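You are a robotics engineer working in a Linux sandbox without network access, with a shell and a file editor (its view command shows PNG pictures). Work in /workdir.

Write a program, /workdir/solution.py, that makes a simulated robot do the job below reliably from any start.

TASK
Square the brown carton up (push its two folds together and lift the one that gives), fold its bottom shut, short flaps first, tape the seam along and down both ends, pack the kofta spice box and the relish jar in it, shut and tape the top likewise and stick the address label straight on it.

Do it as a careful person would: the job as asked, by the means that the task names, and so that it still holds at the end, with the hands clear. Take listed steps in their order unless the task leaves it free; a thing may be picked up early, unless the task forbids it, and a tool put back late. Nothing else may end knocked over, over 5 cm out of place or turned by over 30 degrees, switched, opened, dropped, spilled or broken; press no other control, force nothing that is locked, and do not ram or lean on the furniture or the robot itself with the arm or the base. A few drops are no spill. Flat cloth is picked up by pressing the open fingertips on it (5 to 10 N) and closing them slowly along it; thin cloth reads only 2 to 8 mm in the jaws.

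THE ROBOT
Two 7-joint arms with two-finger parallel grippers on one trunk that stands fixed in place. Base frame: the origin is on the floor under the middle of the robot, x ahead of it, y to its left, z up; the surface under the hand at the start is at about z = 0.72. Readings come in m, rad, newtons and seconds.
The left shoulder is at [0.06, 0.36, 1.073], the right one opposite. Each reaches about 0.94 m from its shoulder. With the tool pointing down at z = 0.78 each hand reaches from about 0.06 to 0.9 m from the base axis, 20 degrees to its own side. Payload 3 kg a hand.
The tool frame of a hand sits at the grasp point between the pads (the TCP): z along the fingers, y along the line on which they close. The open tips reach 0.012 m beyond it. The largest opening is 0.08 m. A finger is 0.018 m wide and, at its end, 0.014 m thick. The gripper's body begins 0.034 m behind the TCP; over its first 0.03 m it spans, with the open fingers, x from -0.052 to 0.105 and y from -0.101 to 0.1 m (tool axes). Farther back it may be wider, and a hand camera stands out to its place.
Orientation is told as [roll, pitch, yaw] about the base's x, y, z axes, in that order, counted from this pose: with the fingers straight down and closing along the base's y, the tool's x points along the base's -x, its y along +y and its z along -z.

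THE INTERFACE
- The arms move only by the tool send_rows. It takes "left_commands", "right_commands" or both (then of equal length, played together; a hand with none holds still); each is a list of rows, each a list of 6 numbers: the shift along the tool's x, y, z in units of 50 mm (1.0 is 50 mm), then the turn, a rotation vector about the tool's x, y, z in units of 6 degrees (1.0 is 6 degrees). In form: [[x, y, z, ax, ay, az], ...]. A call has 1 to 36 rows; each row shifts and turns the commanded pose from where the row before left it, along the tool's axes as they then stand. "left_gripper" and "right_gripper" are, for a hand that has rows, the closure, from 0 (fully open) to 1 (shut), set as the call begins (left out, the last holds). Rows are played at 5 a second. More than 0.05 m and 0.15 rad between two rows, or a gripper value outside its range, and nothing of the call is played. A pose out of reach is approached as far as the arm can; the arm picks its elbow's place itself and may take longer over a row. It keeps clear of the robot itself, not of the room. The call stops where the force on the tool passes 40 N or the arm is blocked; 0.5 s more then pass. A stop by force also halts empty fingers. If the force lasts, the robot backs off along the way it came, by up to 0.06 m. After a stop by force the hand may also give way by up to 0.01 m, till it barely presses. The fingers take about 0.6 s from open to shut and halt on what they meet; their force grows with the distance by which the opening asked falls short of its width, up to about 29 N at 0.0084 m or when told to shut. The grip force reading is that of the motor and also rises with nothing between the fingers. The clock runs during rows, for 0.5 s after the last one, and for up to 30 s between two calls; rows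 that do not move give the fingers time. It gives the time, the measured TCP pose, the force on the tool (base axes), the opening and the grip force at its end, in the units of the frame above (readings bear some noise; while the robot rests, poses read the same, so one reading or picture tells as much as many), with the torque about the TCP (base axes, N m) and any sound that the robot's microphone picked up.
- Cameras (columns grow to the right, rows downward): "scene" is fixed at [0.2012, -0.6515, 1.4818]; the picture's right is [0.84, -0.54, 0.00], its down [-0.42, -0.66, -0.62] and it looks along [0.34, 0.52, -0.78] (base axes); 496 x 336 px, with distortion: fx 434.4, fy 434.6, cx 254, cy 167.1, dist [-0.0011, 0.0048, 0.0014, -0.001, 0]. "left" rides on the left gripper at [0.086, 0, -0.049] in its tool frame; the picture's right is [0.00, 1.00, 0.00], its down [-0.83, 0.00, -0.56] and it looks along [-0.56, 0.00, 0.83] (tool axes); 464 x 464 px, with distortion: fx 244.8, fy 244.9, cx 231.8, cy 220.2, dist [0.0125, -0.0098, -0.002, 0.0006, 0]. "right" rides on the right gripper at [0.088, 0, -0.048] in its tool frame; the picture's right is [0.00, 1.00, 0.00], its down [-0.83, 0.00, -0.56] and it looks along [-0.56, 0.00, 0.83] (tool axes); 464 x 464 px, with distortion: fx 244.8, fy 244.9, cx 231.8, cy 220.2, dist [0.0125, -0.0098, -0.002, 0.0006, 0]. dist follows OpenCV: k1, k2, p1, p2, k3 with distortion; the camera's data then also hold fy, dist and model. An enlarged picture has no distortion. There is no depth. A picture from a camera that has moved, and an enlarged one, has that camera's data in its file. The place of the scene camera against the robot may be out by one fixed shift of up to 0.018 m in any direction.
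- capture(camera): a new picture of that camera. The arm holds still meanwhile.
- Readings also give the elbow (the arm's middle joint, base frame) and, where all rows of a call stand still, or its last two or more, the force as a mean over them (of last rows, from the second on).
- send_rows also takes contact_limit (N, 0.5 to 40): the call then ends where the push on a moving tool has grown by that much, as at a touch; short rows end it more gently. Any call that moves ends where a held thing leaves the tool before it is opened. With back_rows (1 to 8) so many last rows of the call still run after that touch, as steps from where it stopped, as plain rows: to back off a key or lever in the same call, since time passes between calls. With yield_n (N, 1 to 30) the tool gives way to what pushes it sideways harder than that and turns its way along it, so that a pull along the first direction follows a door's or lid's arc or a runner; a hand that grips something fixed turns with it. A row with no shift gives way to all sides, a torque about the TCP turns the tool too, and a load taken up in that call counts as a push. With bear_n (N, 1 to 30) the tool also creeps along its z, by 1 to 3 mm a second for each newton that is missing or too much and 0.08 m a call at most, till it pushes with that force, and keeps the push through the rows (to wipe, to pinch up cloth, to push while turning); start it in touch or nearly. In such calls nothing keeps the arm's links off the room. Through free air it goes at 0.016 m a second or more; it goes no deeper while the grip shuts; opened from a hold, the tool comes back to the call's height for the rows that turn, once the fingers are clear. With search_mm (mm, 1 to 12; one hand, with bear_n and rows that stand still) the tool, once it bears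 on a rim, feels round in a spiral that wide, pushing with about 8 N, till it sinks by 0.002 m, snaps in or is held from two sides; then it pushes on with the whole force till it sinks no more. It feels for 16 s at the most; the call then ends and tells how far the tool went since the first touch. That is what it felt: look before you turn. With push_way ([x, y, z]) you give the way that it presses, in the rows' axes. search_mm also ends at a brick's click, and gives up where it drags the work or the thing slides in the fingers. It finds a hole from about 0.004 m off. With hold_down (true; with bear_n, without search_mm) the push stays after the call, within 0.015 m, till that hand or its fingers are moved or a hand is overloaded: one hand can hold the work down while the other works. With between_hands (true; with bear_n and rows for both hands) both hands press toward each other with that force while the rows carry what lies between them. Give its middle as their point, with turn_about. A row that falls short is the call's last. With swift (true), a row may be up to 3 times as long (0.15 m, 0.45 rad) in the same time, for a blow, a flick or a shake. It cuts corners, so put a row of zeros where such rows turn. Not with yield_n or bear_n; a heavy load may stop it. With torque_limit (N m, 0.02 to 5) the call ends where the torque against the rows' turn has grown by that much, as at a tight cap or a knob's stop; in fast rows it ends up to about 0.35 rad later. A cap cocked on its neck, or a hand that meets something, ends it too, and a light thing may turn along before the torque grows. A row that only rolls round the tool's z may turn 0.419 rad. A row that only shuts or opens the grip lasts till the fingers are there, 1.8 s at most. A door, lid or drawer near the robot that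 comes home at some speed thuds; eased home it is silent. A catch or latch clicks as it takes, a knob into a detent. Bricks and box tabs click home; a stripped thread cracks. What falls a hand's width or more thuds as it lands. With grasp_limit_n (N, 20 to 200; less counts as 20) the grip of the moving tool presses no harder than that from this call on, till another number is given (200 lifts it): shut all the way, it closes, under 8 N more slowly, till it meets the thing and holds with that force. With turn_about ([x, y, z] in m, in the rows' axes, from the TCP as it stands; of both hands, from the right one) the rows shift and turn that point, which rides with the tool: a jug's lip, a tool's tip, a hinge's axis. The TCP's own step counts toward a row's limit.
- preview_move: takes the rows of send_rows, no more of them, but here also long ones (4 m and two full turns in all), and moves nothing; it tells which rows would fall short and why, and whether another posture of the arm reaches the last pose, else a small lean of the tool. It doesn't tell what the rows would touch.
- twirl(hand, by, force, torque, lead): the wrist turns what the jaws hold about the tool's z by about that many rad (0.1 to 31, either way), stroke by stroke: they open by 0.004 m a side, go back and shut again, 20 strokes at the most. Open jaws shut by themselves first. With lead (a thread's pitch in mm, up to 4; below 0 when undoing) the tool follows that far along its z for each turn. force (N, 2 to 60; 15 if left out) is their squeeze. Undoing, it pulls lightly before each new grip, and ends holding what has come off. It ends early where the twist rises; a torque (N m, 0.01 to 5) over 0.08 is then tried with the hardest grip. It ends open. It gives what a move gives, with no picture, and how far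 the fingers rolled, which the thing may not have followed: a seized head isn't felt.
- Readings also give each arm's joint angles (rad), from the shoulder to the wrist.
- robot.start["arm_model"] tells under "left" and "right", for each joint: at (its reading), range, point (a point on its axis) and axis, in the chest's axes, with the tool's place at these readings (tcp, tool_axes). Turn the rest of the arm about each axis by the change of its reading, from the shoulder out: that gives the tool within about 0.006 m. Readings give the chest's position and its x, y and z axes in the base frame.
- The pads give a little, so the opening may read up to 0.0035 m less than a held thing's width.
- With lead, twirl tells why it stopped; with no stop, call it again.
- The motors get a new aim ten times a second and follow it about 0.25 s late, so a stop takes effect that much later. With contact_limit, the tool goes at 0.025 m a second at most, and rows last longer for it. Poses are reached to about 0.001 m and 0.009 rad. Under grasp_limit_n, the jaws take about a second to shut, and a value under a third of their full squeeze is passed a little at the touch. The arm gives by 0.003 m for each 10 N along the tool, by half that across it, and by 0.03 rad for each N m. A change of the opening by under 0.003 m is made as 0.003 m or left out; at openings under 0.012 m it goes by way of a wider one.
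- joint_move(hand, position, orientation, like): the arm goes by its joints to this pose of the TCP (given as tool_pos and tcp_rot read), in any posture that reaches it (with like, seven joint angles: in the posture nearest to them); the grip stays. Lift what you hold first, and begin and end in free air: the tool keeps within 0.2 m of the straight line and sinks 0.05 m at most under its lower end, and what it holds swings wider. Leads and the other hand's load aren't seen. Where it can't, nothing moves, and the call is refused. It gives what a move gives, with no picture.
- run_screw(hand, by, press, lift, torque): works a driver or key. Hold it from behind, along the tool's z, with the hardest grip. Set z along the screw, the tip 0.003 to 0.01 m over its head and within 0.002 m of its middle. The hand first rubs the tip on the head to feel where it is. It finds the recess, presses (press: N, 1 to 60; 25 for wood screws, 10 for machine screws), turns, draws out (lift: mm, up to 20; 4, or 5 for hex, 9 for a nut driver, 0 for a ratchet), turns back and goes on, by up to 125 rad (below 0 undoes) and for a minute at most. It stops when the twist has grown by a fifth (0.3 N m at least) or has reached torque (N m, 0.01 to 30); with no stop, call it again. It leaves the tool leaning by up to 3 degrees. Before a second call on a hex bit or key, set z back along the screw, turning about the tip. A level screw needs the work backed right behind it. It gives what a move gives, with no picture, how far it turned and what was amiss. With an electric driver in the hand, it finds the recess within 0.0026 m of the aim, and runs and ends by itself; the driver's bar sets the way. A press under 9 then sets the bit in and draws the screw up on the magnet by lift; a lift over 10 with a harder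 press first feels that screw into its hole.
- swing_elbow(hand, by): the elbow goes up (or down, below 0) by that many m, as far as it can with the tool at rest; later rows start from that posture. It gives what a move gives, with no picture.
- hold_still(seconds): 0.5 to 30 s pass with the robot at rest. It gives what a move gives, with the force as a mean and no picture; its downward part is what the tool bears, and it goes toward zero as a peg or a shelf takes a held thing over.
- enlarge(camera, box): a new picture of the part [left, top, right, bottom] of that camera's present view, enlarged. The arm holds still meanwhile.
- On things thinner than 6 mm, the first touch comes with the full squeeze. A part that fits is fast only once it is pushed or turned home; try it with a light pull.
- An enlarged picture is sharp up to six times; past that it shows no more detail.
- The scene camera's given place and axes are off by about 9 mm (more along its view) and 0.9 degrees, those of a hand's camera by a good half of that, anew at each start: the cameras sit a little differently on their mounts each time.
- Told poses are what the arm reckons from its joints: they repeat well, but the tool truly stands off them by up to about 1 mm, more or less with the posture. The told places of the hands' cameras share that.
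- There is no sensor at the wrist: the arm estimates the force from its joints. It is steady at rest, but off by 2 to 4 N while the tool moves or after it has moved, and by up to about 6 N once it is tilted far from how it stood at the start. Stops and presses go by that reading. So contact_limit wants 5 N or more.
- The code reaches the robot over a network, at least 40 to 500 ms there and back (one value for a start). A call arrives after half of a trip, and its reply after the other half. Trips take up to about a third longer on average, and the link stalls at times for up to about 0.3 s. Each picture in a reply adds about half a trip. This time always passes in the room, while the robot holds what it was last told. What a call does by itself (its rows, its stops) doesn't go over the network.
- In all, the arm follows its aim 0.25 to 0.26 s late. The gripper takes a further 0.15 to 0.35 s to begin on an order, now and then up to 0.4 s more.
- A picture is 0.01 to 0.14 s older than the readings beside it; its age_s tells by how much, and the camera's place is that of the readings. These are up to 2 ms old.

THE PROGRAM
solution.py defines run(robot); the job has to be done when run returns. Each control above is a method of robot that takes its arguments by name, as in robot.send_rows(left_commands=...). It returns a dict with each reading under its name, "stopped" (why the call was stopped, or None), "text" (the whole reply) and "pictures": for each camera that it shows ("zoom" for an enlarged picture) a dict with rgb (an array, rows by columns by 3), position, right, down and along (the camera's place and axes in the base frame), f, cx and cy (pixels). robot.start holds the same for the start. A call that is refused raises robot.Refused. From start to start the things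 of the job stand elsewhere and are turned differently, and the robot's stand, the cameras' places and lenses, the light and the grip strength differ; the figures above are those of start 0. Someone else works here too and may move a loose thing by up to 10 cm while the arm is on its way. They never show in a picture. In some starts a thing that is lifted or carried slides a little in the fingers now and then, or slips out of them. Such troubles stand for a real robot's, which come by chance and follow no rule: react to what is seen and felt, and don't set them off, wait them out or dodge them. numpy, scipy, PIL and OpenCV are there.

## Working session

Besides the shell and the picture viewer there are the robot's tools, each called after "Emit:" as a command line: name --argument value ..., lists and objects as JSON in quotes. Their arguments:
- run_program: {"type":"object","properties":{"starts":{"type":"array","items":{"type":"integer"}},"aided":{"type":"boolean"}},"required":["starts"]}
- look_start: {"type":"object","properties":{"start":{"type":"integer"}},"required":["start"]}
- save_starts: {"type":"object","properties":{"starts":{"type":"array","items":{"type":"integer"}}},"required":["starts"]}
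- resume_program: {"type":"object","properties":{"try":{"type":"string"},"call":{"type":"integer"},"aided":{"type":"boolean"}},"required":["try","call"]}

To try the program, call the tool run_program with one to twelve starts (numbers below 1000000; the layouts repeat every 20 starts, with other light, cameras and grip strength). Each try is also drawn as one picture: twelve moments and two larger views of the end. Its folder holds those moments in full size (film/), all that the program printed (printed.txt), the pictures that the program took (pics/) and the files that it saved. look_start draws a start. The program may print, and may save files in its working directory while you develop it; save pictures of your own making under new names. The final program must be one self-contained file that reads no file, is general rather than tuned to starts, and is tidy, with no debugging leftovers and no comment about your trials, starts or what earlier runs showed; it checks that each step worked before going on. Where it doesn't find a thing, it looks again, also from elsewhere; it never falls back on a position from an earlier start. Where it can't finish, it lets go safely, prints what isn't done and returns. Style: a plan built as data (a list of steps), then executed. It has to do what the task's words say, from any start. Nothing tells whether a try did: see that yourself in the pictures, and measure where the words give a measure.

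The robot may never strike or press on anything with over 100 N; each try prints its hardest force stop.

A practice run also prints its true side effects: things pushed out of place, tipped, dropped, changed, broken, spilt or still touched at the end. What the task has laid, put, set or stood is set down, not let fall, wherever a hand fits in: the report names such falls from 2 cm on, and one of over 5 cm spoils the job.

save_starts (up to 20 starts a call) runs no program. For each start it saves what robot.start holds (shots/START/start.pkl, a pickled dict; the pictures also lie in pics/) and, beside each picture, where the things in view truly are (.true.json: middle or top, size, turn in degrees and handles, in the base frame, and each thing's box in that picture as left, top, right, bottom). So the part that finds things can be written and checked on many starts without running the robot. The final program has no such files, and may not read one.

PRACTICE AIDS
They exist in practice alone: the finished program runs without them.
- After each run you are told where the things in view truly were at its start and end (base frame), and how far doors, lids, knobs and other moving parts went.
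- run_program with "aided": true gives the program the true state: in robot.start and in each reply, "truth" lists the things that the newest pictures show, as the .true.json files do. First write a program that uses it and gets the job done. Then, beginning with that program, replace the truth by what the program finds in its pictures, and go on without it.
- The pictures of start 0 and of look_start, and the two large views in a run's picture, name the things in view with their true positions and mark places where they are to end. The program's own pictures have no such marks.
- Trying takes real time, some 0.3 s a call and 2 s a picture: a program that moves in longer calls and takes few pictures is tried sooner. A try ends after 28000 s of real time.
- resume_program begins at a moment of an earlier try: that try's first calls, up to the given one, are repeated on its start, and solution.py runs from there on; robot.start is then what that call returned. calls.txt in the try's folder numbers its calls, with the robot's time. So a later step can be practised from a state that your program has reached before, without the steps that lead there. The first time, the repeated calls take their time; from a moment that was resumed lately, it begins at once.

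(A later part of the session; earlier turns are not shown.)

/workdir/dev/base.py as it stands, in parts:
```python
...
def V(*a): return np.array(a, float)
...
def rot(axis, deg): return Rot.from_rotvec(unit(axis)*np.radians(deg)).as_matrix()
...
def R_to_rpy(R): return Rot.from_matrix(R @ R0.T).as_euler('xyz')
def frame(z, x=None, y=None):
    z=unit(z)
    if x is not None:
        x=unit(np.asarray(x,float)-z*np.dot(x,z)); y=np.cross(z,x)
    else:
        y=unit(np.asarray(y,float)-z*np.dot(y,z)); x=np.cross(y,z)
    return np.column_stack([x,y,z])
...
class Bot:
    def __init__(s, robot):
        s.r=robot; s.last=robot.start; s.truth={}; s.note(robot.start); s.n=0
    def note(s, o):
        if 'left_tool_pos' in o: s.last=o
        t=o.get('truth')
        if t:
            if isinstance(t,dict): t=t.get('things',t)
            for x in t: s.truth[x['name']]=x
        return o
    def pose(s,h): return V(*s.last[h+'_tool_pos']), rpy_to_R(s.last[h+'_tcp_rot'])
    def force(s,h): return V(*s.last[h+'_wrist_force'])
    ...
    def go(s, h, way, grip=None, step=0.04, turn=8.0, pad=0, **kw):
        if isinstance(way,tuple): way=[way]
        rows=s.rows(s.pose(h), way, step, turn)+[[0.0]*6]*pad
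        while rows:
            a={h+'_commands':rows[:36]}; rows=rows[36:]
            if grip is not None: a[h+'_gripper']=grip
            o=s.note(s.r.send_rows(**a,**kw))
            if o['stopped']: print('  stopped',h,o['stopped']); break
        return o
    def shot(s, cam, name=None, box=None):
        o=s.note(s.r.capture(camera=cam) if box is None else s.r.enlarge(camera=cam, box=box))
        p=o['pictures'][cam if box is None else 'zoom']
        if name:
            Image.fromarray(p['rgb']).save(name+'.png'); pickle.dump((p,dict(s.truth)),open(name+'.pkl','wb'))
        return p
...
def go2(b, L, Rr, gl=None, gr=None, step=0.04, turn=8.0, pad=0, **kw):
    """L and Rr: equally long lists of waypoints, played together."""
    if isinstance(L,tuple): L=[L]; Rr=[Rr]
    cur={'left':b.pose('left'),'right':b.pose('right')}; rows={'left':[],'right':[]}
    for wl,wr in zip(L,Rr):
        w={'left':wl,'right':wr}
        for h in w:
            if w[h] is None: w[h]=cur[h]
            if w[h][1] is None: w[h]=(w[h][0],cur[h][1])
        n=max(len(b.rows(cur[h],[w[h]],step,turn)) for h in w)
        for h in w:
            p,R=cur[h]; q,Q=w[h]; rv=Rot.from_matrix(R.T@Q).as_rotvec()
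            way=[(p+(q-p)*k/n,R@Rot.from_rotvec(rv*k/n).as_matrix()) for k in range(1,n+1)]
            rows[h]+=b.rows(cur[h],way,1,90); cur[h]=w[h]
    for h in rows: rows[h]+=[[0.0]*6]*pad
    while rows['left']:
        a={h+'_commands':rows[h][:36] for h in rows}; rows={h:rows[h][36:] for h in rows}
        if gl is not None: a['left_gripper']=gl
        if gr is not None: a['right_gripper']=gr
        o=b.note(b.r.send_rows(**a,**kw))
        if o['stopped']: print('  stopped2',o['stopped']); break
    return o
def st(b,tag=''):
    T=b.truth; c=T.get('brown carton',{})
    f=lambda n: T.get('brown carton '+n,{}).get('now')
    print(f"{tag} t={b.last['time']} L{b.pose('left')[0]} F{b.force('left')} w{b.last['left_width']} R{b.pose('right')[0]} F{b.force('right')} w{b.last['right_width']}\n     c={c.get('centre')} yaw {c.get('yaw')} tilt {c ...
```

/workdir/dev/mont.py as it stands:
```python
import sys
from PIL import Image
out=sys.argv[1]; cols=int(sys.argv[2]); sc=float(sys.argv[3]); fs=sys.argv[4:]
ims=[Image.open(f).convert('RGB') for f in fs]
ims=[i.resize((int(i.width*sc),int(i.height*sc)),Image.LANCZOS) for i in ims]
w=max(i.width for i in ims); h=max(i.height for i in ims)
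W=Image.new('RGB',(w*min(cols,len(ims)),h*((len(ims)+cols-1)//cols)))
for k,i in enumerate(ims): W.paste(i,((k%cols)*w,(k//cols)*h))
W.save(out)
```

View /tmp/a.png

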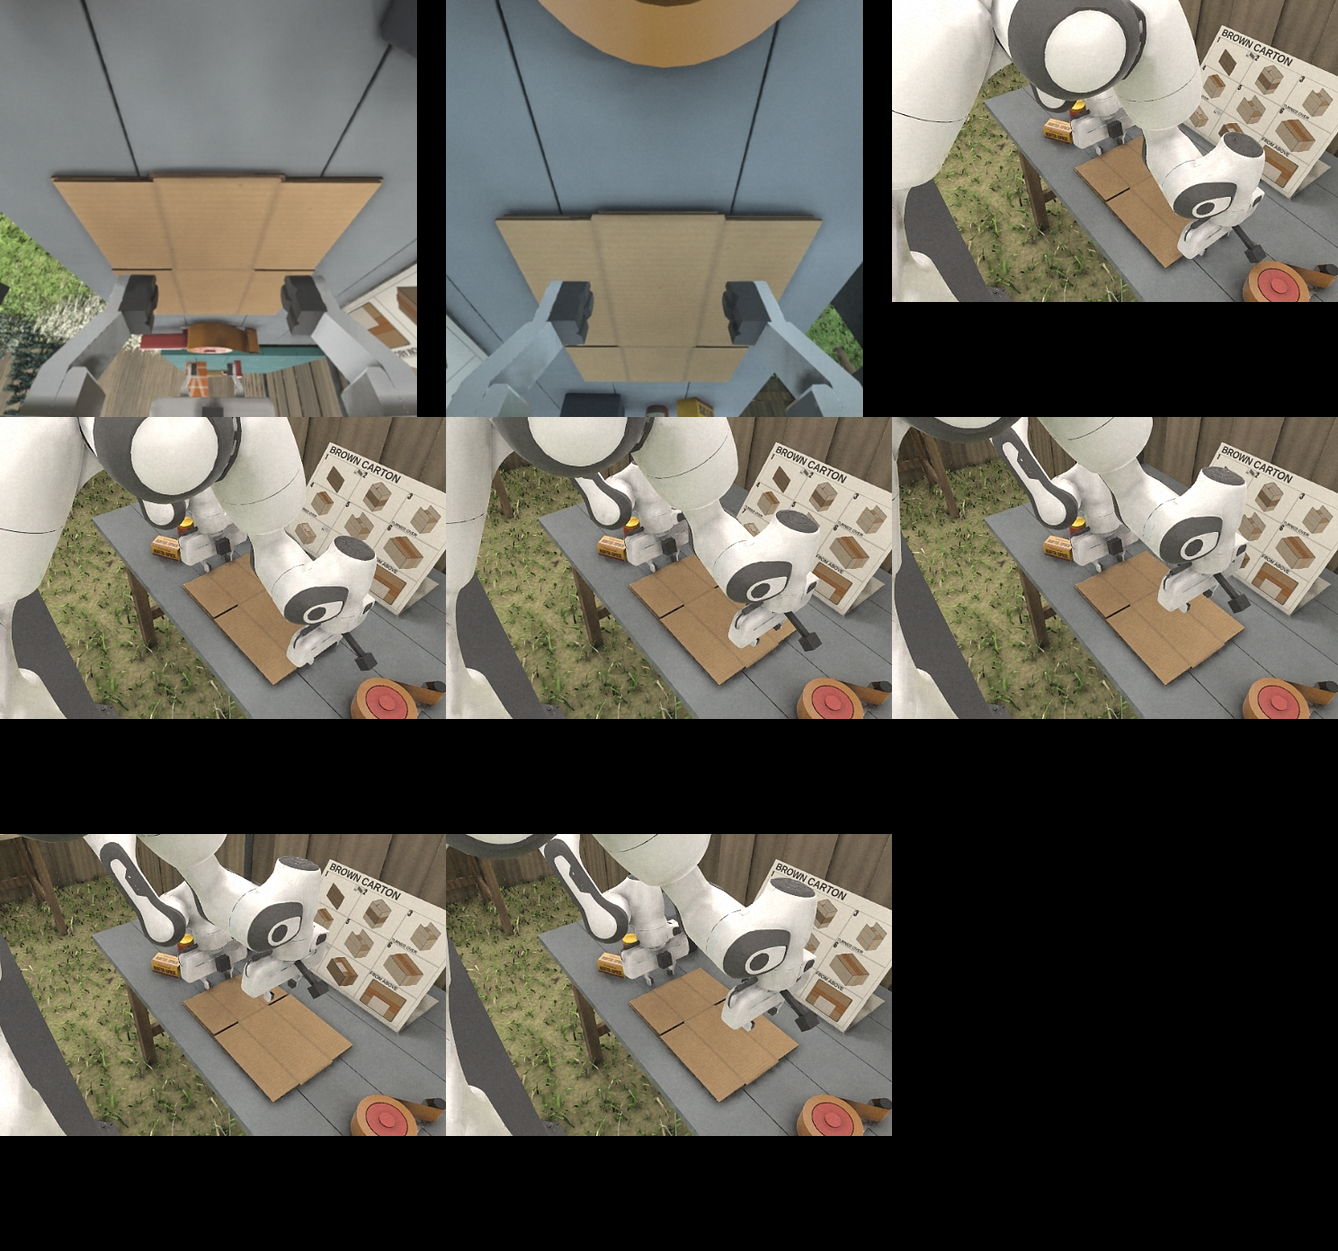

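```bash
cd /workdir/dev; cat ../runs/005_start10/calls.txt | head -12; cat > e3.py <<'EOF'
def run(robot):
    b=Bot(robot)
    a=-Y
    RL=b.pose('left')[1]; RR=b.pose('right')[1]
    st(b,'start')
    p0=b.pose('right')[0]+(-a)*0.004
    b.go('right',(p0,RR),step=0.002,pad=2); st(b,'preload')
    def arc(th):
        t=np.radians(th)
        return p0-a*0.15*(np.cos(np.radians(2))-np.cos(t))+Z*0.15*(np.sin(t)-np.sin(np.radians(2)))
    last=2
    for i,th in enumerate([6,12,20,30,45,60,75,90]):
        b.go('right',[(arc(t),RR) for t in np.linspace(last,th,5)[1:]],step=0.005,pad=2); last=th
        if i%2: b.shot('scene',f's2_{i}')
        st(b,f'arc {th}')
    go2(b,(b.pose('left')[0]-a*0.02+Z*0.0,RL),(b.pose('right')[0]+a*0.1,RR),step=0.01); st(b,'released')
    b.shot('scene','s3'); st(b)
    b.note(robot.hold_still(seconds=5)); st(b)
EOF
cat base.py e3.py > ../solution.py
```

```text
1 3.2 s send_rows
2 3.6 s capture
3 4.4 s capture
4 6.0 s send_rows
5 8.4 s send_rows
6 11.2 s send_rows
7 12.4 s send_rows
8 16.1 s send_rows
9 16.5 s capture
10 18.3 s send_rows
11 20.0 s send_rows
12 20.4 s capture
```

Emit:
resume_program --try "runs/005_start10" --call 8 --aided true

```text
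start 10: the program ran to its end; ended at 53 s after 16 calls; force stops 1, the hardest at 42 N; side effects: relish jar is still touched; picture: runs/006_start10/film.png
truly, at the start (base frame, m): brown carton middle [0.6, -0.225, 0.722], turned -90.0 degrees; kofta spice box middle [0.516, 0.037, 0.74], turned -58.0 degrees; brown carton inside top [0.555, -0.225, 0.798], turned -90.0 degrees; relish jar middle [0.597, 0.071, 0.752], turned 86.0 degrees; address label middle [0.695, 0.03, 0.795], turned -90.0 degrees; label feeder middle [0.721, 0.03, 0.757], turned -90.0 degrees; brown carton front bottom flap middle [0.511, -0.225, 0.722], turned to 0.0 degrees (shut 90.0, open 0.0); brown carton left bottom flap middle [0.515, -0.19, 0.728], turned to 0.0 degrees (shut 90.0, open 0.0); brown carton back bottom flap middle [0.511, -0.375, 0.731], turned to 0.0 degrees (shut 90.0, open 0.0); brown carton right bottom flap middle [0.515, -0.41, 0.724], turned to -0.0 degrees (shut 90.0, open 0.0); brown carton left wall middle [0.6, -0.19, 0.728], turned to 2.0 degrees (shut 90.0, open 0.0); brown carton back wall middle [0.6, -0.375, 0.731], turned to 178.0 degrees (shut 90.0, open 0.0); brown carton right wall middle [0.6, -0.41, 0.724], turned to 2.0 degrees (shut 90.0, open 0.0); brown carton left top flap middle [0.685, -0.19, 0.728], turned to 0.0 degrees (shut 90.0, open 0.0); brown carton front top flap middle [0.689, -0.225, 0.722], turned to 0.0 degrees (shut 90.0, open 0.0); brown carton back top flap middle [0.689, -0.375, 0.731], turned to 0.0 degrees (shut 90.0, open 0.0)
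truly, at the end (base frame, m): brown carton middle [0.6, -0.168, 0.722], turned -91.0 degrees; kofta spice box middle [0.516, 0.037, 0.74], turned -58.0 degrees; brown carton inside top [0.556, -0.168, 0.798], turned -91.0 degrees; relish jar middle [0.597, 0.081, 0.752], turned 86.0 degrees; address label middle [0.695, 0.03, 0.795], turned -90.0 degrees; brown carton left wall middle [0.601, -0.133, 0.728], turned to 2.0 degrees (shut 90.0, open 0.0); brown carton left top flap middle [0.686, -0.134, 0.728], turned to 0.1 degrees (shut 90.0, open 0.0); brown carton left bottom flap middle [0.516, -0.132, 0.728], turned to 0.1 degrees (shut 90.0, open 0.0); brown carton front top flap middle [0.689, -0.169, 0.722], turned to 0.3 degrees (shut 90.0, open 0.0); brown carton front bottom flap middle [0.512, -0.167, 0.722], turned to 0.3 degrees (shut 90.0, open 0.0); label feeder middle [0.721, 0.03, 0.757], turned -90.0 degrees; brown carton right wall middle [0.599, -0.353, 0.724], turned to 2.0 degrees (shut 90.0, open 0.0); brown carton back wall middle [0.599, -0.318, 0.731], turned to 178.0 degrees (shut 90.0, open 0.0); brown carton right top flap middle [0.684, -0.354, 0.724], turned to 0.0 degrees (shut 90.0, open 0.0); brown carton right bottom flap middle [0.514, -0.352, 0.724], turned to 0.0 degrees (shut 90.0, open 0.0); brown carton back top flap middle [0.688, -0.319, 0.731], turned to 0.4 degrees (shut 90.0, open 0.0)
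truly, parts that move: brown carton front bottom flap turns from 90 (shut) to 0 (open) degrees: 0 at the start, 0 to 0.3 on the way, 0.3 at the end; brown carton left bottom flap turns from 90 (shut) to 0 (open) degrees: 0 at the start, 0 to 0.1 on the way, 0.1 at the end; brown carton back bottom flap turns from 90 (shut) to 0 (open) degrees: 0 at the start, 0 to 0.4 on the way, 0.4 at the end; brown carton right bottom flap turns from 90 (shut) to 0 (open) degrees: -0 at the start, -0 to -0 on the way, 0 at the end; brown carton left wall turns from 90 (shut) to 0 (open) degrees: 2 at the start, 2 to 2 on the way, 2 at the end; brown carton back wall turns from 90 (shut) to 0 (open) degrees: 178 at the start, 178 to 178 on the way, 178 at the end; brown carton right wall turns from 90 (shut) to 0 (open) degrees: 2 at the start, 2 to 2 on the way, 2 at the end; brown carton left top flap turns from 90 (shut) to 0 (open) degrees: 0 at the start, 0 to 0.1 on the way, 0.1 at the end
0.0561 R[ 0.601  -0.4781  0.7615] F[ 0.6 -3.9  1.9] w0.0561
     c=[0.6, -0.21, 0.73] yaw -90.0 tilt 4 walls l,r 2.0,2.0 bot l,r,f,b [0.0, -0.0, 0.0, 0.0] top [0.0, None, 0.0, 0.0]
arc 20 t=25.7 L[ 0.6019 -0.0941  0.7391] F[1.8 7.  3.7] w0.0561 R[ 0.5992 -0.4727  0.7808] F[ 0.9 -5.6  1.2] w0.0561
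     c=[0.6, -0.207, 0.736] yaw -90.0 tilt 7 walls l,r 2.0,2.0 bot l,r,f,b [0.0, -0.0, 0.0, 0.0] top [0.0, None, 0.0, 0.0]
arc 30 t=28.7 L[ 0.6026 -0.0931  0.7403] F[2.3 9.4 5.2] w0.0561 R[ 0.6011 -0.463   0.8058] F[ 1.5 -8.7  1.9] w0.0561
     c=[0.601, -0.2, 0.743] yaw -90.0 tilt 11 walls l,r 2.0,2.0 bot l,r,f,b [0.0, -0.0, 0.0, 0.0] top [0.0, None, 0.0, 0.0]
arc 45 t=32.5 L[ 0.6046 -0.0883  0.743 ] F[-1.4 19.3 10.4] w0.0561 R[ 0.6005 -0.4443  0.839 ] F[  1.8 -25.6   6.1] w0.0561
     c=[0.601, -0.188, 0.753] yaw -90.0 tilt 16 walls l,r 2.0,2.0 bot l,r,f,b [0.0, -0.0, 0.0, 0.0] top [0.0, None, 0.0, 0.0]
  stopped right stopped in row 5 (right hand): the force on the tool passed its limit at 42 N (the readings are from after the stop); the commanded pose is now the measured one
arc 60 t=34.5 L[ 0.6061 -0.0849  0.7444] F[ 1.7  0.5 -0.5] w0.0561 R[ 0.6    -0.4312  0.8458] F[0.  1.5 1.7] w0.0561
     c=[0.6, -0.168, 0.722] yaw -91.0 tilt 0 walls l,r 2.0,2.0 bot l,r,f,b [0.1, 0.0, 0.3, 0.4] top [0.1, 0.0, 0.3, 0.4]
arc 75 t=39.3 L[ 0.6067 -0.0841  0.7453] F[0.6 0.8 0.4] w0.0561 R[ 0.6    -0.3707  0.8749] F[1.7 1.2 0.5] w0.0561
     c=[0.6, -0.168, 0.722] yaw -91.0 tilt 0 walls l,r 2.0,2.0 bot l,r,f,b [0.1, 0.0, 0.3, 0.4] top [0.1, 0.0, 0.3, 0.4]
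arc 90 t=42.4 L[ 0.6067 -0.0841  0.7453] F[0.1 1.2 0.4] w0.0561 R[ 0.5998 -0.3315  0.8794] F[1.1 2.5 2.2] w0.0561
     c=[0.6, -0.168, 0.722] yaw -91.0 tilt 0 walls l,r 2.0,2.0 bot l,r,f,b [0.1, 0.0, 0.3, 0.4] top [0.1, 0.0, 0.3, 0.4]
released t=46.2 L[ 0.607  -0.0651  0.7458] F[ 2.7 -1.9  0.7] w0.0561 R[ 0.5998 -0.4311  0.8794] F[1.4 2.1 1.1] w0.0561
     c=[0.6, -0.168, 0.722] yaw -91.0 tilt 0 walls l,r 2.0,2.0 bot l,r,f,b [0.1, 0.0, 0.3, 0.4] top [0.1, 0.0, 0.3, 0.4]
 t=46.2 L[ 0.607  -0.0651  0.7458] F[ 2.7 -1.9  0.7] w0.0561 R[ 0.5998 -0.4311  0.8794] F[1.4 2.1 1.1] w0.0561
     c=[0.6, -0.168, 0.722] yaw -91.0 tilt 0 walls l,r 2.0,2.0 bot l,r,f,b [0.1, 0.0, 0.3, 0.4] top [0.1, 0.0, 0.3, 0.4]
 t=52.8 L[ 0.607  -0.0651  0.7458] F[ 2.6 -1.8  0.6] w0.0561 R[ 0.5998 -0.4309  0.8795] F[1.5 2.2 1.1] w0.0561
     c=[0.6, -0.168, 0.722] yaw -91.0 tilt 0 walls l,r 2.0,2.0 bot l,r,f,b [0.1, 0.0, 0.3, 0.4] top [0.1, 0.0, 0.3, 0.4]
```

```bash
cd /workdir/dev; cat >> base.py <<'EOF'
def s1(b,tag=''):
    T=b.truth; c=T.get('brown carton',{})
    f=lambda n: T.get('brown carton '+n,{}).get('now')
    print(f"{tag} L{b.pose('left')[0]} F{b.force('left')} R{b.pose('right')[0]} F{b.force('right')} c={c.get('centre')} y{c.get('yaw')} t{c.get('tilt')} w{f('left wall')}")
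EOF
cat > e4.py <<'EOF'
def run(robot):
    b=Bot(robot)
    T=b.truth
    def hand(a,tilt):
        t=np.radians(tilt); return frame(-Z*np.cos(t)+a*np.sin(t),x=-a)
    def tcp(corner,R): return corner-R@V(-0.009,0,0.012)
    for k,(tl,zl,tr,zr) in enumerate([(0,0.0008,0,0.004),(5,0.0025,5,0.0098),(5,0.0025,-8,0.004),(5,0.0025,10,0.005)]):
        c=V(*T['brown carton']['centre']); c[2]=0.72; a=rot(Z,T['brown carton']['yaw'])@X
        RL=hand(a,tl); RR=hand(-a,tr)
        pl=tcp(c-a*0.112+Z*zl,RL); pr=tcp(c+a*0.262+Z*zr,RR)
        go2(b,[(pl+Z*0.05-a*0.01,RL),(pl-a*0.01,RL)],[(pr+Z*0.05+a*0.01,RR),(pr+a*0.01,RR)],gl=0.3,gr=0.3,step=0.02,pad=1)
        if k==0: b.shot('left'); b.shot('scene')
        print('variant',k,pl,pr)
        for d in (0.002,0.004,0.006):
            go2(b,(pl+a*d,RL),(pr-a*d,RR),step=0.003,pad=2); s1(b,f' push {d}')
        for h in (0.003,0.008,0.015):
            go2(b,(pl+a*d,RL),(pr-a*(d+h*h/0.6)+Z*h,RR),step=0.003,pad=2); s1(b,f' lift {h}')
        b.shot('left',f'v{k}')
        go2(b,[(pl+a*d,RL),(pl-a*0.01,RL)],[(pr-a*d,RR),(pr+a*0.01,RR)],step=0.003,pad=2); s1(b,' back')
EOF
cat base.py e4.py > ../solution.py
```

```text
(no output)
```

Emit:
run_program --starts '[1]' --aided true

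```text
start 1: the program ran to its end; ended at 60 s after 38 calls; force stops 3, the hardest at 40 N; side effects: kit carton is still touched; kit carton back is still touched; kit tape gun is still touched; picture: runs/007_start1/film.png
truly, at the start (base frame, m): brown carton middle [0.55, -0.175, 0.722], turned -90.0 degrees; kofta spice box middle [0.508, 0.16, 0.74], turned 68.0 degrees; brown carton inside top [0.505, -0.175, 0.798], turned -90.0 degrees; relish jar middle [0.414, 0.169, 0.752], turned 52.0 degrees; address label middle [0.645, 0.08, 0.795], turned -90.0 degrees; brown carton back wall middle [0.55, -0.325, 0.731], turned to 178.0 degrees (shut 90.0, open 0.0); brown carton left wall middle [0.55, -0.14, 0.728], turned to 2.0 degrees (shut 90.0, open 0.0); brown carton back top flap middle [0.639, -0.325, 0.731], turned to 0.0 degrees (shut 90.0, open 0.0); brown carton front top flap middle [0.639, -0.175, 0.722], turned to 0.0 degrees (shut 90.0, open 0.0); brown carton left top flap middle [0.635, -0.14, 0.728], turned to 0.0 degrees (shut 90.0, open 0.0); brown carton back bottom flap middle [0.461, -0.325, 0.731], turned to 0.0 degrees (shut 90.0, open 0.0); brown carton front bottom flap middle [0.461, -0.175, 0.722], turned to 0.0 degrees (shut 90.0, open 0.0); label feeder middle [0.671, 0.08, 0.757], turned -90.0 degrees; brown carton left bottom flap middle [0.465, -0.14, 0.728], turned to 0.0 degrees (shut 90.0, open 0.0); brown carton right bottom flap middle [0.465, -0.36, 0.724], turned to -0.0 degrees (shut 90.0, open 0.0); leaflet middle [0.899, -0.25, 0.853], turned -90.0 degrees
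truly, at the end (base frame, m): brown carton middle [0.548, -0.177, 0.722], turned -90.0 degrees; kofta spice box middle [0.508, 0.16, 0.74], turned 68.0 degrees; relish jar middle [0.414, 0.169, 0.752], turned 52.0 degrees; address label middle [0.645, 0.08, 0.795], turned -90.0 degrees; brown carton left wall middle [0.548, -0.141, 0.729], turned to 2.0 degrees (shut 90.0, open 0.0); brown carton right wall middle [0.547, -0.362, 0.724], turned to 2.0 degrees (shut 90.0, open 0.0); brown carton left top flap middle [0.633, -0.142, 0.729], turned to 0.0 degrees (shut 90.0, open 0.0); brown carton left bottom flap middle [0.463, -0.141, 0.729], turned to 0.0 degrees (shut 90.0, open 0.0); brown carton back wall middle [0.547, -0.326, 0.731], turned to 178.0 degrees (shut 90.0, open 0.0); brown carton right top flap middle [0.632, -0.362, 0.724], turned to 0.0 degrees (shut 90.0, open 0.0); brown carton right bottom flap middle [0.462, -0.361, 0.724], turned to 0.1 degrees (shut 90.0, open 0.0); red tape gun middle [0.517, -0.603, 0.749], turned 11.0 degrees; brown carton front top flap middle [0.637, -0.177, 0.722], turned to 0.1 degrees (shut 90.0, open 0.0); brown carton back top flap middle [0.636, -0.327, 0.731], turned to 0.0 degrees (shut 90.0, open 0.0); brown carton front bottom flap middle [0.459, -0.176, 0.722], turned to 0.2 degrees (shut 90.0, open 0.0); brown carton back bottom flap middle [0.458, -0.326, 0.731], turned to 0.0 degrees (shut 90.0, open 0.0)
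truly, parts that move: brown carton back wall turns from 90 (shut) to 0 (open) degrees: 178 at the start, 171.8 to 178 on the way, 178 at the end; brown carton left wall turns from 90 (shut) to 0 (open) degrees: 2 at the start, 2 to 8.2 on the way, 2 at the end; brown carton back top flap turns from 90 (shut) to 0 (open) degrees: 0 at the start, 0 to 0 on the way, 0 at the end; brown carton front top flap turns from 90 (shut) to 0 (open) degrees: 0 at the start, 0 to 0.1 on the way, 0.1 at the end; brown carton left top flap turns from 90 (shut) to 0 (open) degrees: 0 at the start, 0 to 0 on the way, 0 at the end; brown carton back bottom flap turns from 90 (shut) to 0 (open) degrees: 0 at the start, 0 to 0 on the way, 0 at the end; brown carton front bottom flap turns from 90 (shut) to 0 (open) degrees: 0 at the start, 0 to 0.2 on the way, 0.2 at the end; brown carton left bottom flap turns from 90 (shut) to 0 (open) degrees: 0 at the start, 0 to 0 on the way, 0 at the end
=[0.55, -0.176, 0.723] y-90.0 t1 w2.0
variant 2 [ 0.55   -0.054   0.7337] [ 0.55   -0.4452  0.7371]
 push 0.002 L[ 0.5501 -0.0559  0.7336] F[ 0.5  2.3 -1.1] R[ 0.5498 -0.4433  0.7372] F[ 0.4 -3.6  0.3] c=[0.549, -0.175, 0.722] y-90.0 t0 w2.0
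 push 0.004 L[ 0.5505 -0.056   0.7331] F[ 1.1  5.8 -0.4] R[ 0.5496 -0.4431  0.7372] F[-0.2 -7.4  0.3] c=[0.549, -0.175, 0.722] y-90.0 t0 w2.0
 push 0.006 L[ 0.5509 -0.0558  0.7331] F[-0.4 15.   0.5] R[ 0.5502 -0.4428  0.7372] F[ -1.  -16.1   0.1] c=[0.549, -0.175, 0.722] y-90.0 t0 w2.0
 lift 0.003 L[ 0.5509 -0.0557  0.733 ] F[-1.  24.4  1.4] R[ 0.5496 -0.4426  0.7402] F[ -1.  -24.2  -0.7] c=[0.549, -0.175, 0.722] y-90.0 t0 w3.1
 lift 0.008 L[ 0.5511 -0.0562  0.733 ] F[-0.8 32.5  0.8] R[ 0.5499 -0.4424  0.7456] F[ -2.  -30.3  -0.3] c=[0.549, -0.175, 0.722] y-90.0 t0 w5.2
 lift 0.015 L[ 0.5511 -0.0563  0.733 ] F[ 0.3 38.   2.9] R[ 0.55   -0.4416  0.7533] F[ -2.1 -37.1   2.8] c=[0.549, -0.175, 0.722] y-90.0 t0 w8.2
  stopped2 stopped in row 2 (left hand): the force on the tool passed its limit at 40 N (the readings are from after the stop); the commanded pose is now the measured one
 back L[ 0.5506 -0.0572  0.7331] F[ 0.8 -0.2 -0.2] R[ 0.5506 -0.4409  0.7516] F[ 0.2 -1.2 -0.8] c=[0.549, -0.177, 0.722] y-90.0 t0 w2.0
variant 3 [ 0.549  -0.055   0.7337] [ 0.549  -0.4499  0.7353]
 push 0.002 L[ 0.5496 -0.0573  0.7339] F[ 0.5  0.8 -1.1] R[ 0.5496 -0.4511  0.738 ] F[-0.7 -5.7 12.1] c=[0.549, -0.177, 0.722] y-90.0 t0 w2.0
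 push 0.004 L[ 0.5495 -0.0575  0.7337] F[-0.1  3.9 -0.7] R[ 0.55   -0.4475  0.7385] F[-1.  -9.1 16.3] c=[0.549, -0.177, 0.722] y-90.0 t0 w2.0
 push 0.006 L[ 0.5494 -0.0577  0.7332] F[0.4 9.1 0.7] R[ 0.5502 -0.4474  0.7377] F[  0.  -15.1  20.9] c=[0.549, -0.177, 0.722] y-90.0 t0 w2.0
 lift 0.003 L[ 0.5497 -0.0574  0.7331] F[ 0.3 17.7  1.6] R[ 0.5495 -0.4471  0.7391] F[  1.6 -22.5  20.1] c=[0.55, -0.177, 0.722] y-90.0 t0 w2.3
 lift 0.008 L[ 0.5502 -0.0571  0.733 ] F[-1.5 27.8  4.9] R[ 0.5492 -0.4466  0.7408] F[  6.6 -28.6  12.3] c=[0.55, -0.176, 0.722] y-90.0 t0 w3.0
 lift 0.015 L[ 0.5502 -0.057   0.7329] F[-2.6 35.2  4.4] R[ 0.5465 -0.4464  0.7456] F[  3.  -35.4   2.2] c=[0.549, -0.176, 0.722] y-91.0 t0 w4.9
  stopped2 stopped in row 4 (right hand): the force on the tool passed its limit at 40 N (the readings are from after the stop); the commanded pose is now the measured one
 back L[ 0.55   -0.0574  0.7328] F[ 0.1  1.7 -0.7] R[ 0.5472 -0.4474  0.7421] F[ 0.5 -3.   0.5] c=[0.548, -0.177, 0.722] y-90.0 t0 w2.0
```

```bash
cd /workdir/runs; cd $(ls -d * | tail -1); pwd; cut -c1-260 printed.txt | head -18
```

```text
/workdir/runs/007_start1
variant 0 [ 0.55   -0.054   0.7328] [ 0.55  -0.446  0.736]
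 push 0.002 L[ 0.5502 -0.0548  0.733 ] F[-0.4  0.7 -1.6] R[ 0.5501 -0.4446  0.7353] F[ 0.3 -2.5  1. ] c=[0.55, -0.175, 0.722] y-90.0 t0 w2.0
 push 0.004 L[ 0.5505 -0.0566  0.733 ] F[-0.2  6.2  0.3] R[ 0.5495 -0.4438  0.7365] F[-0.4 -6.2  0.9] c=[0.549, -0.175, 0.722] y-90.0 t0 w2.0
 push 0.006 L[ 0.5509 -0.0563  0.733 ] F[ 0.1 12.9  1.8] R[ 0.5499 -0.4434  0.7368] F[ -0.3 -13.8   0.6] c=[0.55, -0.175, 0.722] y-90.0 t0 w2.0
 lift 0.003 L[ 0.5517 -0.0566  0.7324] F[-0.6 19.3  4.6] R[ 0.5502 -0.4435  0.7385] F[ -0.6 -20.4  -0.5] c=[0.55, -0.175, 0.722] y-90.0 t0 w2.0
 lift 0.008 L[ 0.5503 -0.0566  0.7323] F[ 0.3 27.7  5. ] R[ 0.5496 -0.4431  0.745 ] F[  0.  -27.    0.6] c=[0.55, -0.175, 0.722] y-90.0 t0 w5.3
 lift 0.015 L[ 0.551  -0.0568  0.7322] F[ 0.  34.6  6.4] R[ 0.5504 -0.4421  0.7523] F[ -1.  -35.1   2.1] c=[0.55, -0.175, 0.722] y-90.0 t0 w8.2
  stopped2 stopped in row 5 (right hand): the force on the tool passed its limit at 40 N (the readings are from after the stop); the commanded pose is now the measured one
 back L[ 0.5503 -0.0566  0.7324] F[-0.7  1.2 -0.2] R[ 0.5499 -0.4439  0.7429] F[ 0.5 -3.1  0.4] c=[0.55, -0.175, 0.722] y-90.0 t0 w2.0
variant 1 [ 0.55   -0.053   0.7337] [ 0.55  -0.447  0.741]
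 push 0.002 L[ 0.5498 -0.0545  0.7339] F[ 0.2  0.7 -0.5] R[ 0.5503 -0.445   0.7415] F[ 0.7 -2.3  0.7] c=[0.549, -0.174, 0.722] y-90.0 t0 w2.0
 push 0.004 L[ 0.5497 -0.0556  0.7328] F[-0.1  3.3  0.6] R[ 0.5501 -0.4446  0.7407] F[ 0.8 -4.3  0.6] c=[0.55, -0.175, 0.722] y-90.0 t0 w2.0
 push 0.006 L[ 0.5513 -0.0559  0.733 ] F[-1.4 11.2  0.9] R[ 0.5497 -0.4444  0.7415] F[  0.1 -10.1   0.5] c=[0.551, -0.175, 0.722] y-90.0 t0 w2.0
 lift 0.003 L[ 0.5505 -0.0552  0.733 ] F[ 0.2 17.6 -0.3] R[ 0.5501 -0.4438  0.7446] F[ -0.2 -17.8   0.7] c=[0.55, -0.174, 0.722] y-90.0 t0 w3.1
 lift 0.008 L[ 0.5504 -0.0556  0.733 ] F[ 0.  24.2 -0.3] R[ 0.5502 -0.4437  0.7492] F[ -1.2 -23.1   1.3] c=[0.55, -0.175, 0.722] y-90.0 t0 w5.0
 lift 0.015 L[ 0.5512 -0.0563  0.733 ] F[ 0.  31.2  1.8] R[ 0.5504 -0.443   0.7572] F[ -1.7 -30.1   1.6] c=[0.551, -0.175, 0.722] y-90.0 t0 w8.0
 back L[ 0.5468 -0.0564  0.7359] F[ 0.4  3.7 -0.8] R[ 0.549  -0.4459  0.7386] F[ 0.2 -4.   2.1] c=[0.55, -0.176, 0.723] y-90.0 t1 w2.0
variant 2 [ 0.55   -0.054   0.7337] [ 0.55   -0.4452  0.7371]
```

```bash
cd /workdir/dev; python3 - <<'EOF'
s=open('base.py').read()
s=s.replace("s.r=robot; s.last=robot.start; s.truth={}; s.note(robot.start); s.n=0","s.r=robot; s.last=robot.start; s.truth={}; s.note(robot.start); s.n=0; s.cmd={h:s.pose(h) for h in ('left','right')}")
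s=s.replace("""        rows=s.rows(s.pose(h), way, step, turn)+[[0.0]*6]*pad
""","""        way=[(q,(s.cmd[h][1] if Q is None else Q)) for q,Q in way]
        rows=s.rows(s.cmd[h], way, step, turn)+[[0.0]*6]*pad; s.cmd[h]=way[-1]
""")
s=s.replace("if o['stopped']: print('  stopped',h,o['stopped']); break","if o['stopped']: print('  stopped',h,o['stopped'][:110]); s.cmd[h]=s.pose(h); break")
s=s.replace("cur={'left':b.pose('left'),'right':b.pose('right')}","cur=b.cmd")
s=s.replace("if o['stopped']: print('  stopped2',o['stopped']); break","if o['stopped']: print('  stopped2',o['stopped'][:110]); b.cmd={h:b.pose(h) for h in rows}; break")
s+='''
def jm(b,h,p,R,like=None):
    kw={} if like is None else {'like':[float(v) for v in like]}
    o=b.note(b.r.joint_move(hand=h,position=[float(v) for v in p],orientation=[float(v) for v in R_to_rpy(R)],**kw)); b.cmd[h]=b.pose(h); return o
def hand(a,tilt):
    t=np.radians(tilt); return frame(-Z*np.cos(t)+a*np.sin(t),x=-a)
def tcp(corner,R): return corner-R@V(-0.009,0,0.012)
def fl(b,tag=''):
    T=b.truth; c=T.get('brown carton',{})
    f=lambda n: T.get('brown carton '+n,{}).get('now')
    print(tag,f"c={c.get('centre')} y{c.get('yaw')} t{c.get('tilt')} w{f('left wall')} bot lrfb",[f(s+' bottom flap') for s in('left','right','front','back')],'top',[f(s+' top flap') for s in('left','right','front','back')],'FL',b.force('left'),'FR',b.force('right'))
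'''
open('base.py','w').write(s)
EOF
cat > e5.py <<'EOF'
def run(robot):
    b=Bot(robot)
    T=b.truth
    c=V(*T['brown carton']['centre']); c[2]=0.72; a=rot(Z,T['brown carton']['yaw'])@X
    RL=hand(a,5); RR=hand(-a,0)
    pl=tcp(c-a*0.1105+Z*0.0025,RL); pr=tcp(c+a*0.2605+Z*0.003,RR)
    go2(b,[(pl+Z*0.05-a*0.01,RL),(pl-a*0.01,RL)],[(pr+Z*0.05+a*0.01,RR),(pr+a*0.01,RR)],gl=0.3,gr=0.3,step=0.02,pad=1)
    b.shot('left'); b.shot('scene')
    for d in (0.002,0.004,0.006,0.008):
        go2(b,(pl+a*d,RL),(pr-a*d,RR),step=0.003,pad=2); s1(b,f' push {d}')
        if b.force('left')@-a>18: break
    def arc(th):
        t=np.radians(th)
        return pr-a*0.15*(np.cos(np.radians(2))-np.cos(t))+Z*0.15*(np.sin(t)-np.sin(np.radians(2)))
    last=2
    for i,(th,k) in enumerate([(6,1),(12,0.7),(20,0.4),(30,0.2),(45,0.1),(55,0.1),(65,0.1),(75,0.1),(90,0.1)]):
        ts=np.linspace(last,th,5)[1:]
        go2(b,[(pl+a*d*k,RL)]*4,[(arc(t)-a*d*k,RR) for t in ts],step=0.005,pad=2); last=th
        s1(b,f'arc {th}')
        if th in(45,75,90): b.shot('scene',f's{th}'); b.shot('left',f'sl{th}')
    go2(b,(b.pose('left')[0],RL),(b.pose('right')[0]+a*0.03,RR),step=0.01); s1(b,'released')
    go2(b,(b.pose('left')[0],RL),(b.pose('right')[0]+a*0.05,RR),step=0.01); s1(b,'released')
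    b.shot('scene','s99'); fl(b)
    b.note(robot.hold_still(seconds=5)); fl(b)
EOF
cat base.py e5.py > ../solution.py
```

```text
(no output)
```

Emit:
run_program --starts '[1]' --aided true

```text
start 1: the program ran to its end; ended at 46 s after 26 calls; force stops 1, the hardest at 41 N; side effects: none; picture: runs/008_start1/film.png
truly, at the start (base frame, m): brown carton middle [0.55, -0.175, 0.722], turned -90.0 degrees; kofta spice box middle [0.508, 0.16, 0.74], turned 68.0 degrees; brown carton inside top [0.505, -0.175, 0.798], turned -90.0 degrees; relish jar middle [0.414, 0.169, 0.752], turned 52.0 degrees; address label middle [0.645, 0.08, 0.795], turned -90.0 degrees; brown carton back wall middle [0.55, -0.325, 0.731], turned to 178.0 degrees (shut 90.0, open 0.0); brown carton left wall middle [0.55, -0.14, 0.728], turned to 2.0 degrees (shut 90.0, open 0.0); brown carton back top flap middle [0.639, -0.325, 0.731], turned to 0.0 degrees (shut 90.0, open 0.0); brown carton front top flap middle [0.639, -0.175, 0.722], turned to 0.0 degrees (shut 90.0, open 0.0); brown carton left top flap middle [0.635, -0.14, 0.728], turned to 0.0 degrees (shut 90.0, open 0.0); brown carton back bottom flap middle [0.461, -0.325, 0.731], turned to 0.0 degrees (shut 90.0, open 0.0); brown carton front bottom flap middle [0.461, -0.175, 0.722], turned to 0.0 degrees (shut 90.0, open 0.0); label feeder middle [0.671, 0.08, 0.757], turned -90.0 degrees; brown carton left bottom flap middle [0.465, -0.14, 0.728], turned to 0.0 degrees (shut 90.0, open 0.0); brown carton right bottom flap middle [0.465, -0.36, 0.724], turned to -0.0 degrees (shut 90.0, open 0.0); leaflet middle [0.899, -0.25, 0.853], turned -90.0 degrees
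truly, at the end (base frame, m): brown carton middle [0.551, -0.174, 0.722], turned -90.0 degrees; brown carton inside top [0.506, -0.174, 0.798], turned -90.0 degrees; relish jar middle [0.414, 0.169, 0.752], turned 52.0 degrees; address label middle [0.645, 0.08, 0.795], turned -90.0 degrees; brown carton left wall middle [0.551, -0.139, 0.728], turned to 2.0 degrees (shut 90.0, open 0.0); brown carton left bottom flap middle [0.466, -0.139, 0.728], turned to 0.1 degrees (shut 90.0, open 0.0); brown carton left top flap middle [0.636, -0.139, 0.728], turned to 0.1 degrees (shut 90.0, open 0.0); brown carton front bottom flap middle [0.462, -0.174, 0.722], turned to 0.0 degrees (shut 90.0, open 0.0); brown carton front top flap middle [0.64, -0.174, 0.722], turned to 0.0 degrees (shut 90.0, open 0.0); brown carton right wall middle [0.551, -0.359, 0.724], turned to 2.0 degrees (shut 90.0, open 0.0); brown carton back wall middle [0.551, -0.324, 0.731], turned to 178.0 degrees (shut 90.0, open 0.0); brown carton right bottom flap middle [0.466, -0.359, 0.724], turned to -0.0 degrees (shut 90.0, open 0.0); brown carton right top flap middle [0.636, -0.359, 0.724], turned to -0.0 degrees (shut 90.0, open 0.0); brown carton back bottom flap middle [0.462, -0.324, 0.731], turned to 0.3 degrees (shut 90.0, open 0.0); label feeder middle [0.671, 0.08, 0.757], turned -90.0 degrees; brown carton back top flap middle [0.64, -0.324, 0.731], turned to 0.3 degrees (shut 90.0, open 0.0)
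truly, parts that move: brown carton back wall turns from 90 (shut) to 0 (open) degrees: 178 at the start, 177.9 to 178 on the way, 178 at the end; brown carton left wall turns from 90 (shut) to 0 (open) degrees: 2 at the start, 2 to 2.1 on the way, 2 at the end; brown carton back top flap turns from 90 (shut) to 0 (open) degrees: 0 at the start, 0 to 0.3 on the way, 0.3 at the end; brown carton front top flap turns from 90 (shut) to 0 (open) degrees: 0 at the start, 0 to 0 on the way, 0 at the end; brown carton left top flap turns from 90 (shut) to 0 (open) degrees: 0 at the start, 0 to 0.1 on the way, 0.1 at the end; brown carton back bottom flap turns from 90 (shut) to 0 (open) degrees: 0 at the start, 0 to 0.3 on the way, 0.3 at the end; brown carton front bottom flap turns from 90 (shut) to 0 (open) degrees: 0 at the start, 0 to 0 on the way, 0 at the end; brown carton left bottom flap turns from 90 (shut) to 0 (open) degrees: 0 at the start, 0 to 0.1 on the way, 0.1 at the end
 push 0.002 L[ 0.55   -0.0548  0.7336] F[ 0.4  2.4 -0.6] R[ 0.5504 -0.4431  0.7347] F[ 0.  -4.8  1.4] c=[0.55, -0.174, 0.722] y-90.0 t0 w2.0
 push 0.004 L[ 0.5505 -0.0551  0.7334] F[-0.6  8.1  1.2] R[ 0.5505 -0.4432  0.7349] F[ 0.3 -9.2  0.8] c=[0.55, -0.174, 0.722] y-90.0 t0 w2.0
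 push 0.006 L[ 0.5511 -0.0553  0.7335] F[-0.5 12.1  1.8] R[ 0.5501 -0.4434  0.7351] F[  0.5 -14.5   1. ] c=[0.55, -0.175, 0.722] y-90.0 t0 w2.0
 push 0.008 L[ 0.5513 -0.0553  0.7335] F[-1.  14.9  2.7] R[ 0.5496 -0.4433  0.7355] F[  0.7 -17.    0.6] c=[0.55, -0.175, 0.722] y-90.0 t0 w2.0
arc 6 L[ 0.5516 -0.0549  0.7334] F[-0.3 16.1  2.8] R[ 0.5507 -0.4425  0.7457] F[ -0.2 -18.2  -0.8] c=[0.551, -0.174, 0.725] y-90.0 t2 w2.1
arc 12 L[ 0.5516 -0.0544  0.7335] F[ 0.3 13.2  2.1] R[ 0.5508 -0.4409  0.7619] F[  1.1 -15.7   0.1] c=[0.551, -0.173, 0.73] y-90.0 t4 w2.1
arc 20 L[ 0.551  -0.0527  0.7333] F[-0.3 11.3  1.4] R[ 0.5502 -0.4371  0.7816] F[  0.2 -15.7  -0.2] c=[0.55, -0.171, 0.735] y-90.0 t7 w2.1
arc 30 L[ 0.5513 -0.0494  0.7333] F[ 0.3 16.6  1. ] R[ 0.5511 -0.4296  0.8069] F[ -0.5 -21.2   2.2] c=[0.55, -0.167, 0.743] y-90.0 t11 w2.1
arc 45 L[ 0.5529 -0.0421  0.7331] F[-1.  29.   5.3] R[ 0.5518 -0.4134  0.8419] F[ -0.7 -37.3   9.2] c=[0.552, -0.157, 0.753] y-90.0 t17 w2.1
  stopped2 stopped in row 3 (right hand): the force on the tool passed its limit at 41 N (the readings are from after the
arc 55 L[ 0.5529 -0.0421  0.7331] F[ 0.9 -0.2 -0.9] R[ 0.552  -0.4109  0.8437] F[-0.9 -1.9  0.9] c=[0.551, -0.162, 0.722] y-90.0 t0 w2.0
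arc 65 L[ 0.5498 -0.0543  0.7334] F[ 0.4 -0.2 -0.8] R[ 0.5501 -0.3583  0.8656] F[-1.2 -1.9 -0.1] c=[0.551, -0.174, 0.722] y-90.0 t0 w2.0
arc 75 L[ 0.5498 -0.0543  0.7334] F[ 0.6 -0.4 -0.9] R[ 0.5499 -0.3338  0.8746] F[-1.7 -1.6  0.6] c=[0.551, -0.174, 0.722] y-90.0 t0 w2.0
arc 90 L[ 0.5497 -0.0543  0.7334] F[ 0.5 -0.1 -1.4] R[ 0.5494 -0.295   0.8801] F[-0.8 -2.6  0.9] c=[0.551, -0.174, 0.722] y-90.0 t0 w2.0
released L[ 0.5498 -0.0531  0.7332] F[ 0.3  0.4 -0.9] R[ 0.5489 -0.3261  0.8806] F[-0.5 -0.1  0.5] c=[0.551, -0.174, 0.722] y-90.0 t0 w2.0
released L[ 0.5501 -0.052   0.7334] F[-0.7 -0.5 -0.8] R[ 0.5479 -0.377   0.881 ] F[-1.7  1.3  0.6] c=[0.551, -0.174, 0.722] y-90.0 t0 w2.0
 c=[0.551, -0.174, 0.722] y-90.0 t0 w2.0 bot lrfb [0.1, -0.0, 0.0, 0.3] top [0.1, None, 0.0, 0.3] FL [-0.7 -0.5 -0.8] FR [-1.7  1.3  0.6]
 c=[0.551, -0.174, 0.722] y-90.0 t0 w2.0 bot lrfb [0.1, -0.0, 0.0, 0.3] top [0.1, None, 0.0, 0.3] FL [-0.7 -0.4 -0.6] FR [-1.3  0.6  0.4]
```

```bash
cd /workdir/runs; cd $(ls -d * | tail -1); pwd; python3 ../../dev/mont.py /tmp/a.png 4 0.7 s*.png
```

```text
/workdir/runs/008_start1
```

View /tmp/a.png

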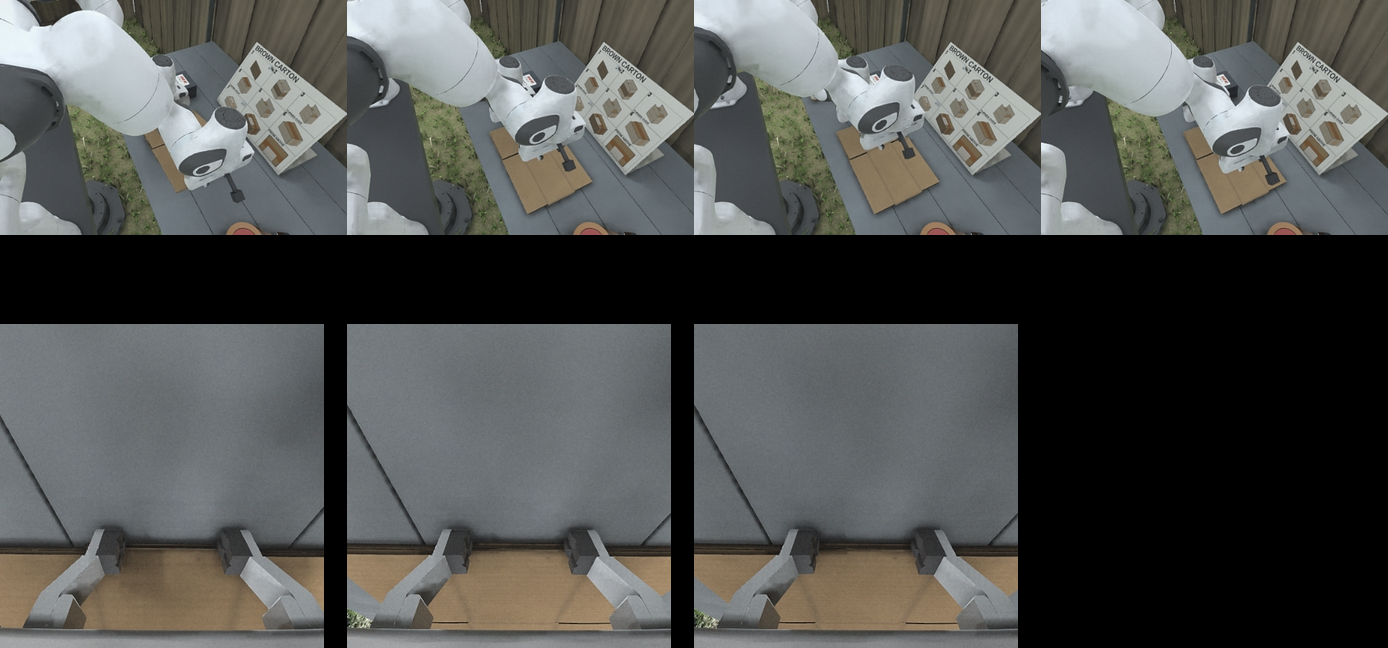

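```bash
cd /workdir/dev; cat > e5.py <<'EOF'
def run(robot):
    b=Bot(robot)
    T=b.truth
    c=V(*T['brown carton']['centre']); c[2]=0.72; a=rot(Z,T['brown carton']['yaw'])@X
    RL=hand(a,5); RR=hand(-a,0)
    pl=tcp(c-a*0.1105+Z*0.0025,RL); pr=tcp(c+a*0.2605+Z*0.0085,RR)
    go2(b,[(pl+Z*0.05-a*0.01,RL),(pl-a*0.01,RL)],[(pr+Z*0.05+a*0.01,RR),(pr+a*0.01,RR)],gl=0.3,gr=0.3,step=0.02,pad=1)
    b.shot('left'); b.shot('scene')
    for d in (0.004,0.013):
        go2(b,(pl+a*d,RL),(pr-a*d,RR),step=0.003,pad=2); s1(b,f' push {d}')
    def arc(th):
        t=np.radians(th)
        return pr-a*0.15*(np.cos(np.radians(2))-np.cos(t))+Z*0.15*(np.sin(t)-np.sin(np.radians(2)))
    last=2
    for i,(th,k) in enumerate([(4,1),(8,0.9),(12,0.6),(20,0.3),(30,0.2),(45,0.1),(55,0.1),(65,0.1),(75,0.1),(90,0.1)]):
        ts=np.linspace(last,th,5)[1:]
        go2(b,[(pl+a*d*k,RL)]*4,[(arc(t)-a*d*k-Z*0.01*th/90,RR) for t in ts],step=0.005,pad=2); last=th
        s1(b,f'arc {th}')
        if th in(45,75,90): b.shot('scene',f's{th}'); b.shot('left',f'sl{th}')
    go2(b,(b.pose('left')[0],RL),(b.pose('right')[0]+a*0.03,RR),step=0.01); s1(b,'released')
    go2(b,(b.pose('left')[0],RL),(b.pose('right')[0]+a*0.05,RR),step=0.01); s1(b,'released')
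    b.shot('scene','s99'); fl(b)
    b.note(robot.hold_still(seconds=5)); fl(b)
EOF
cat base.py e5.py > ../solution.py
```

```text
(no output)
```

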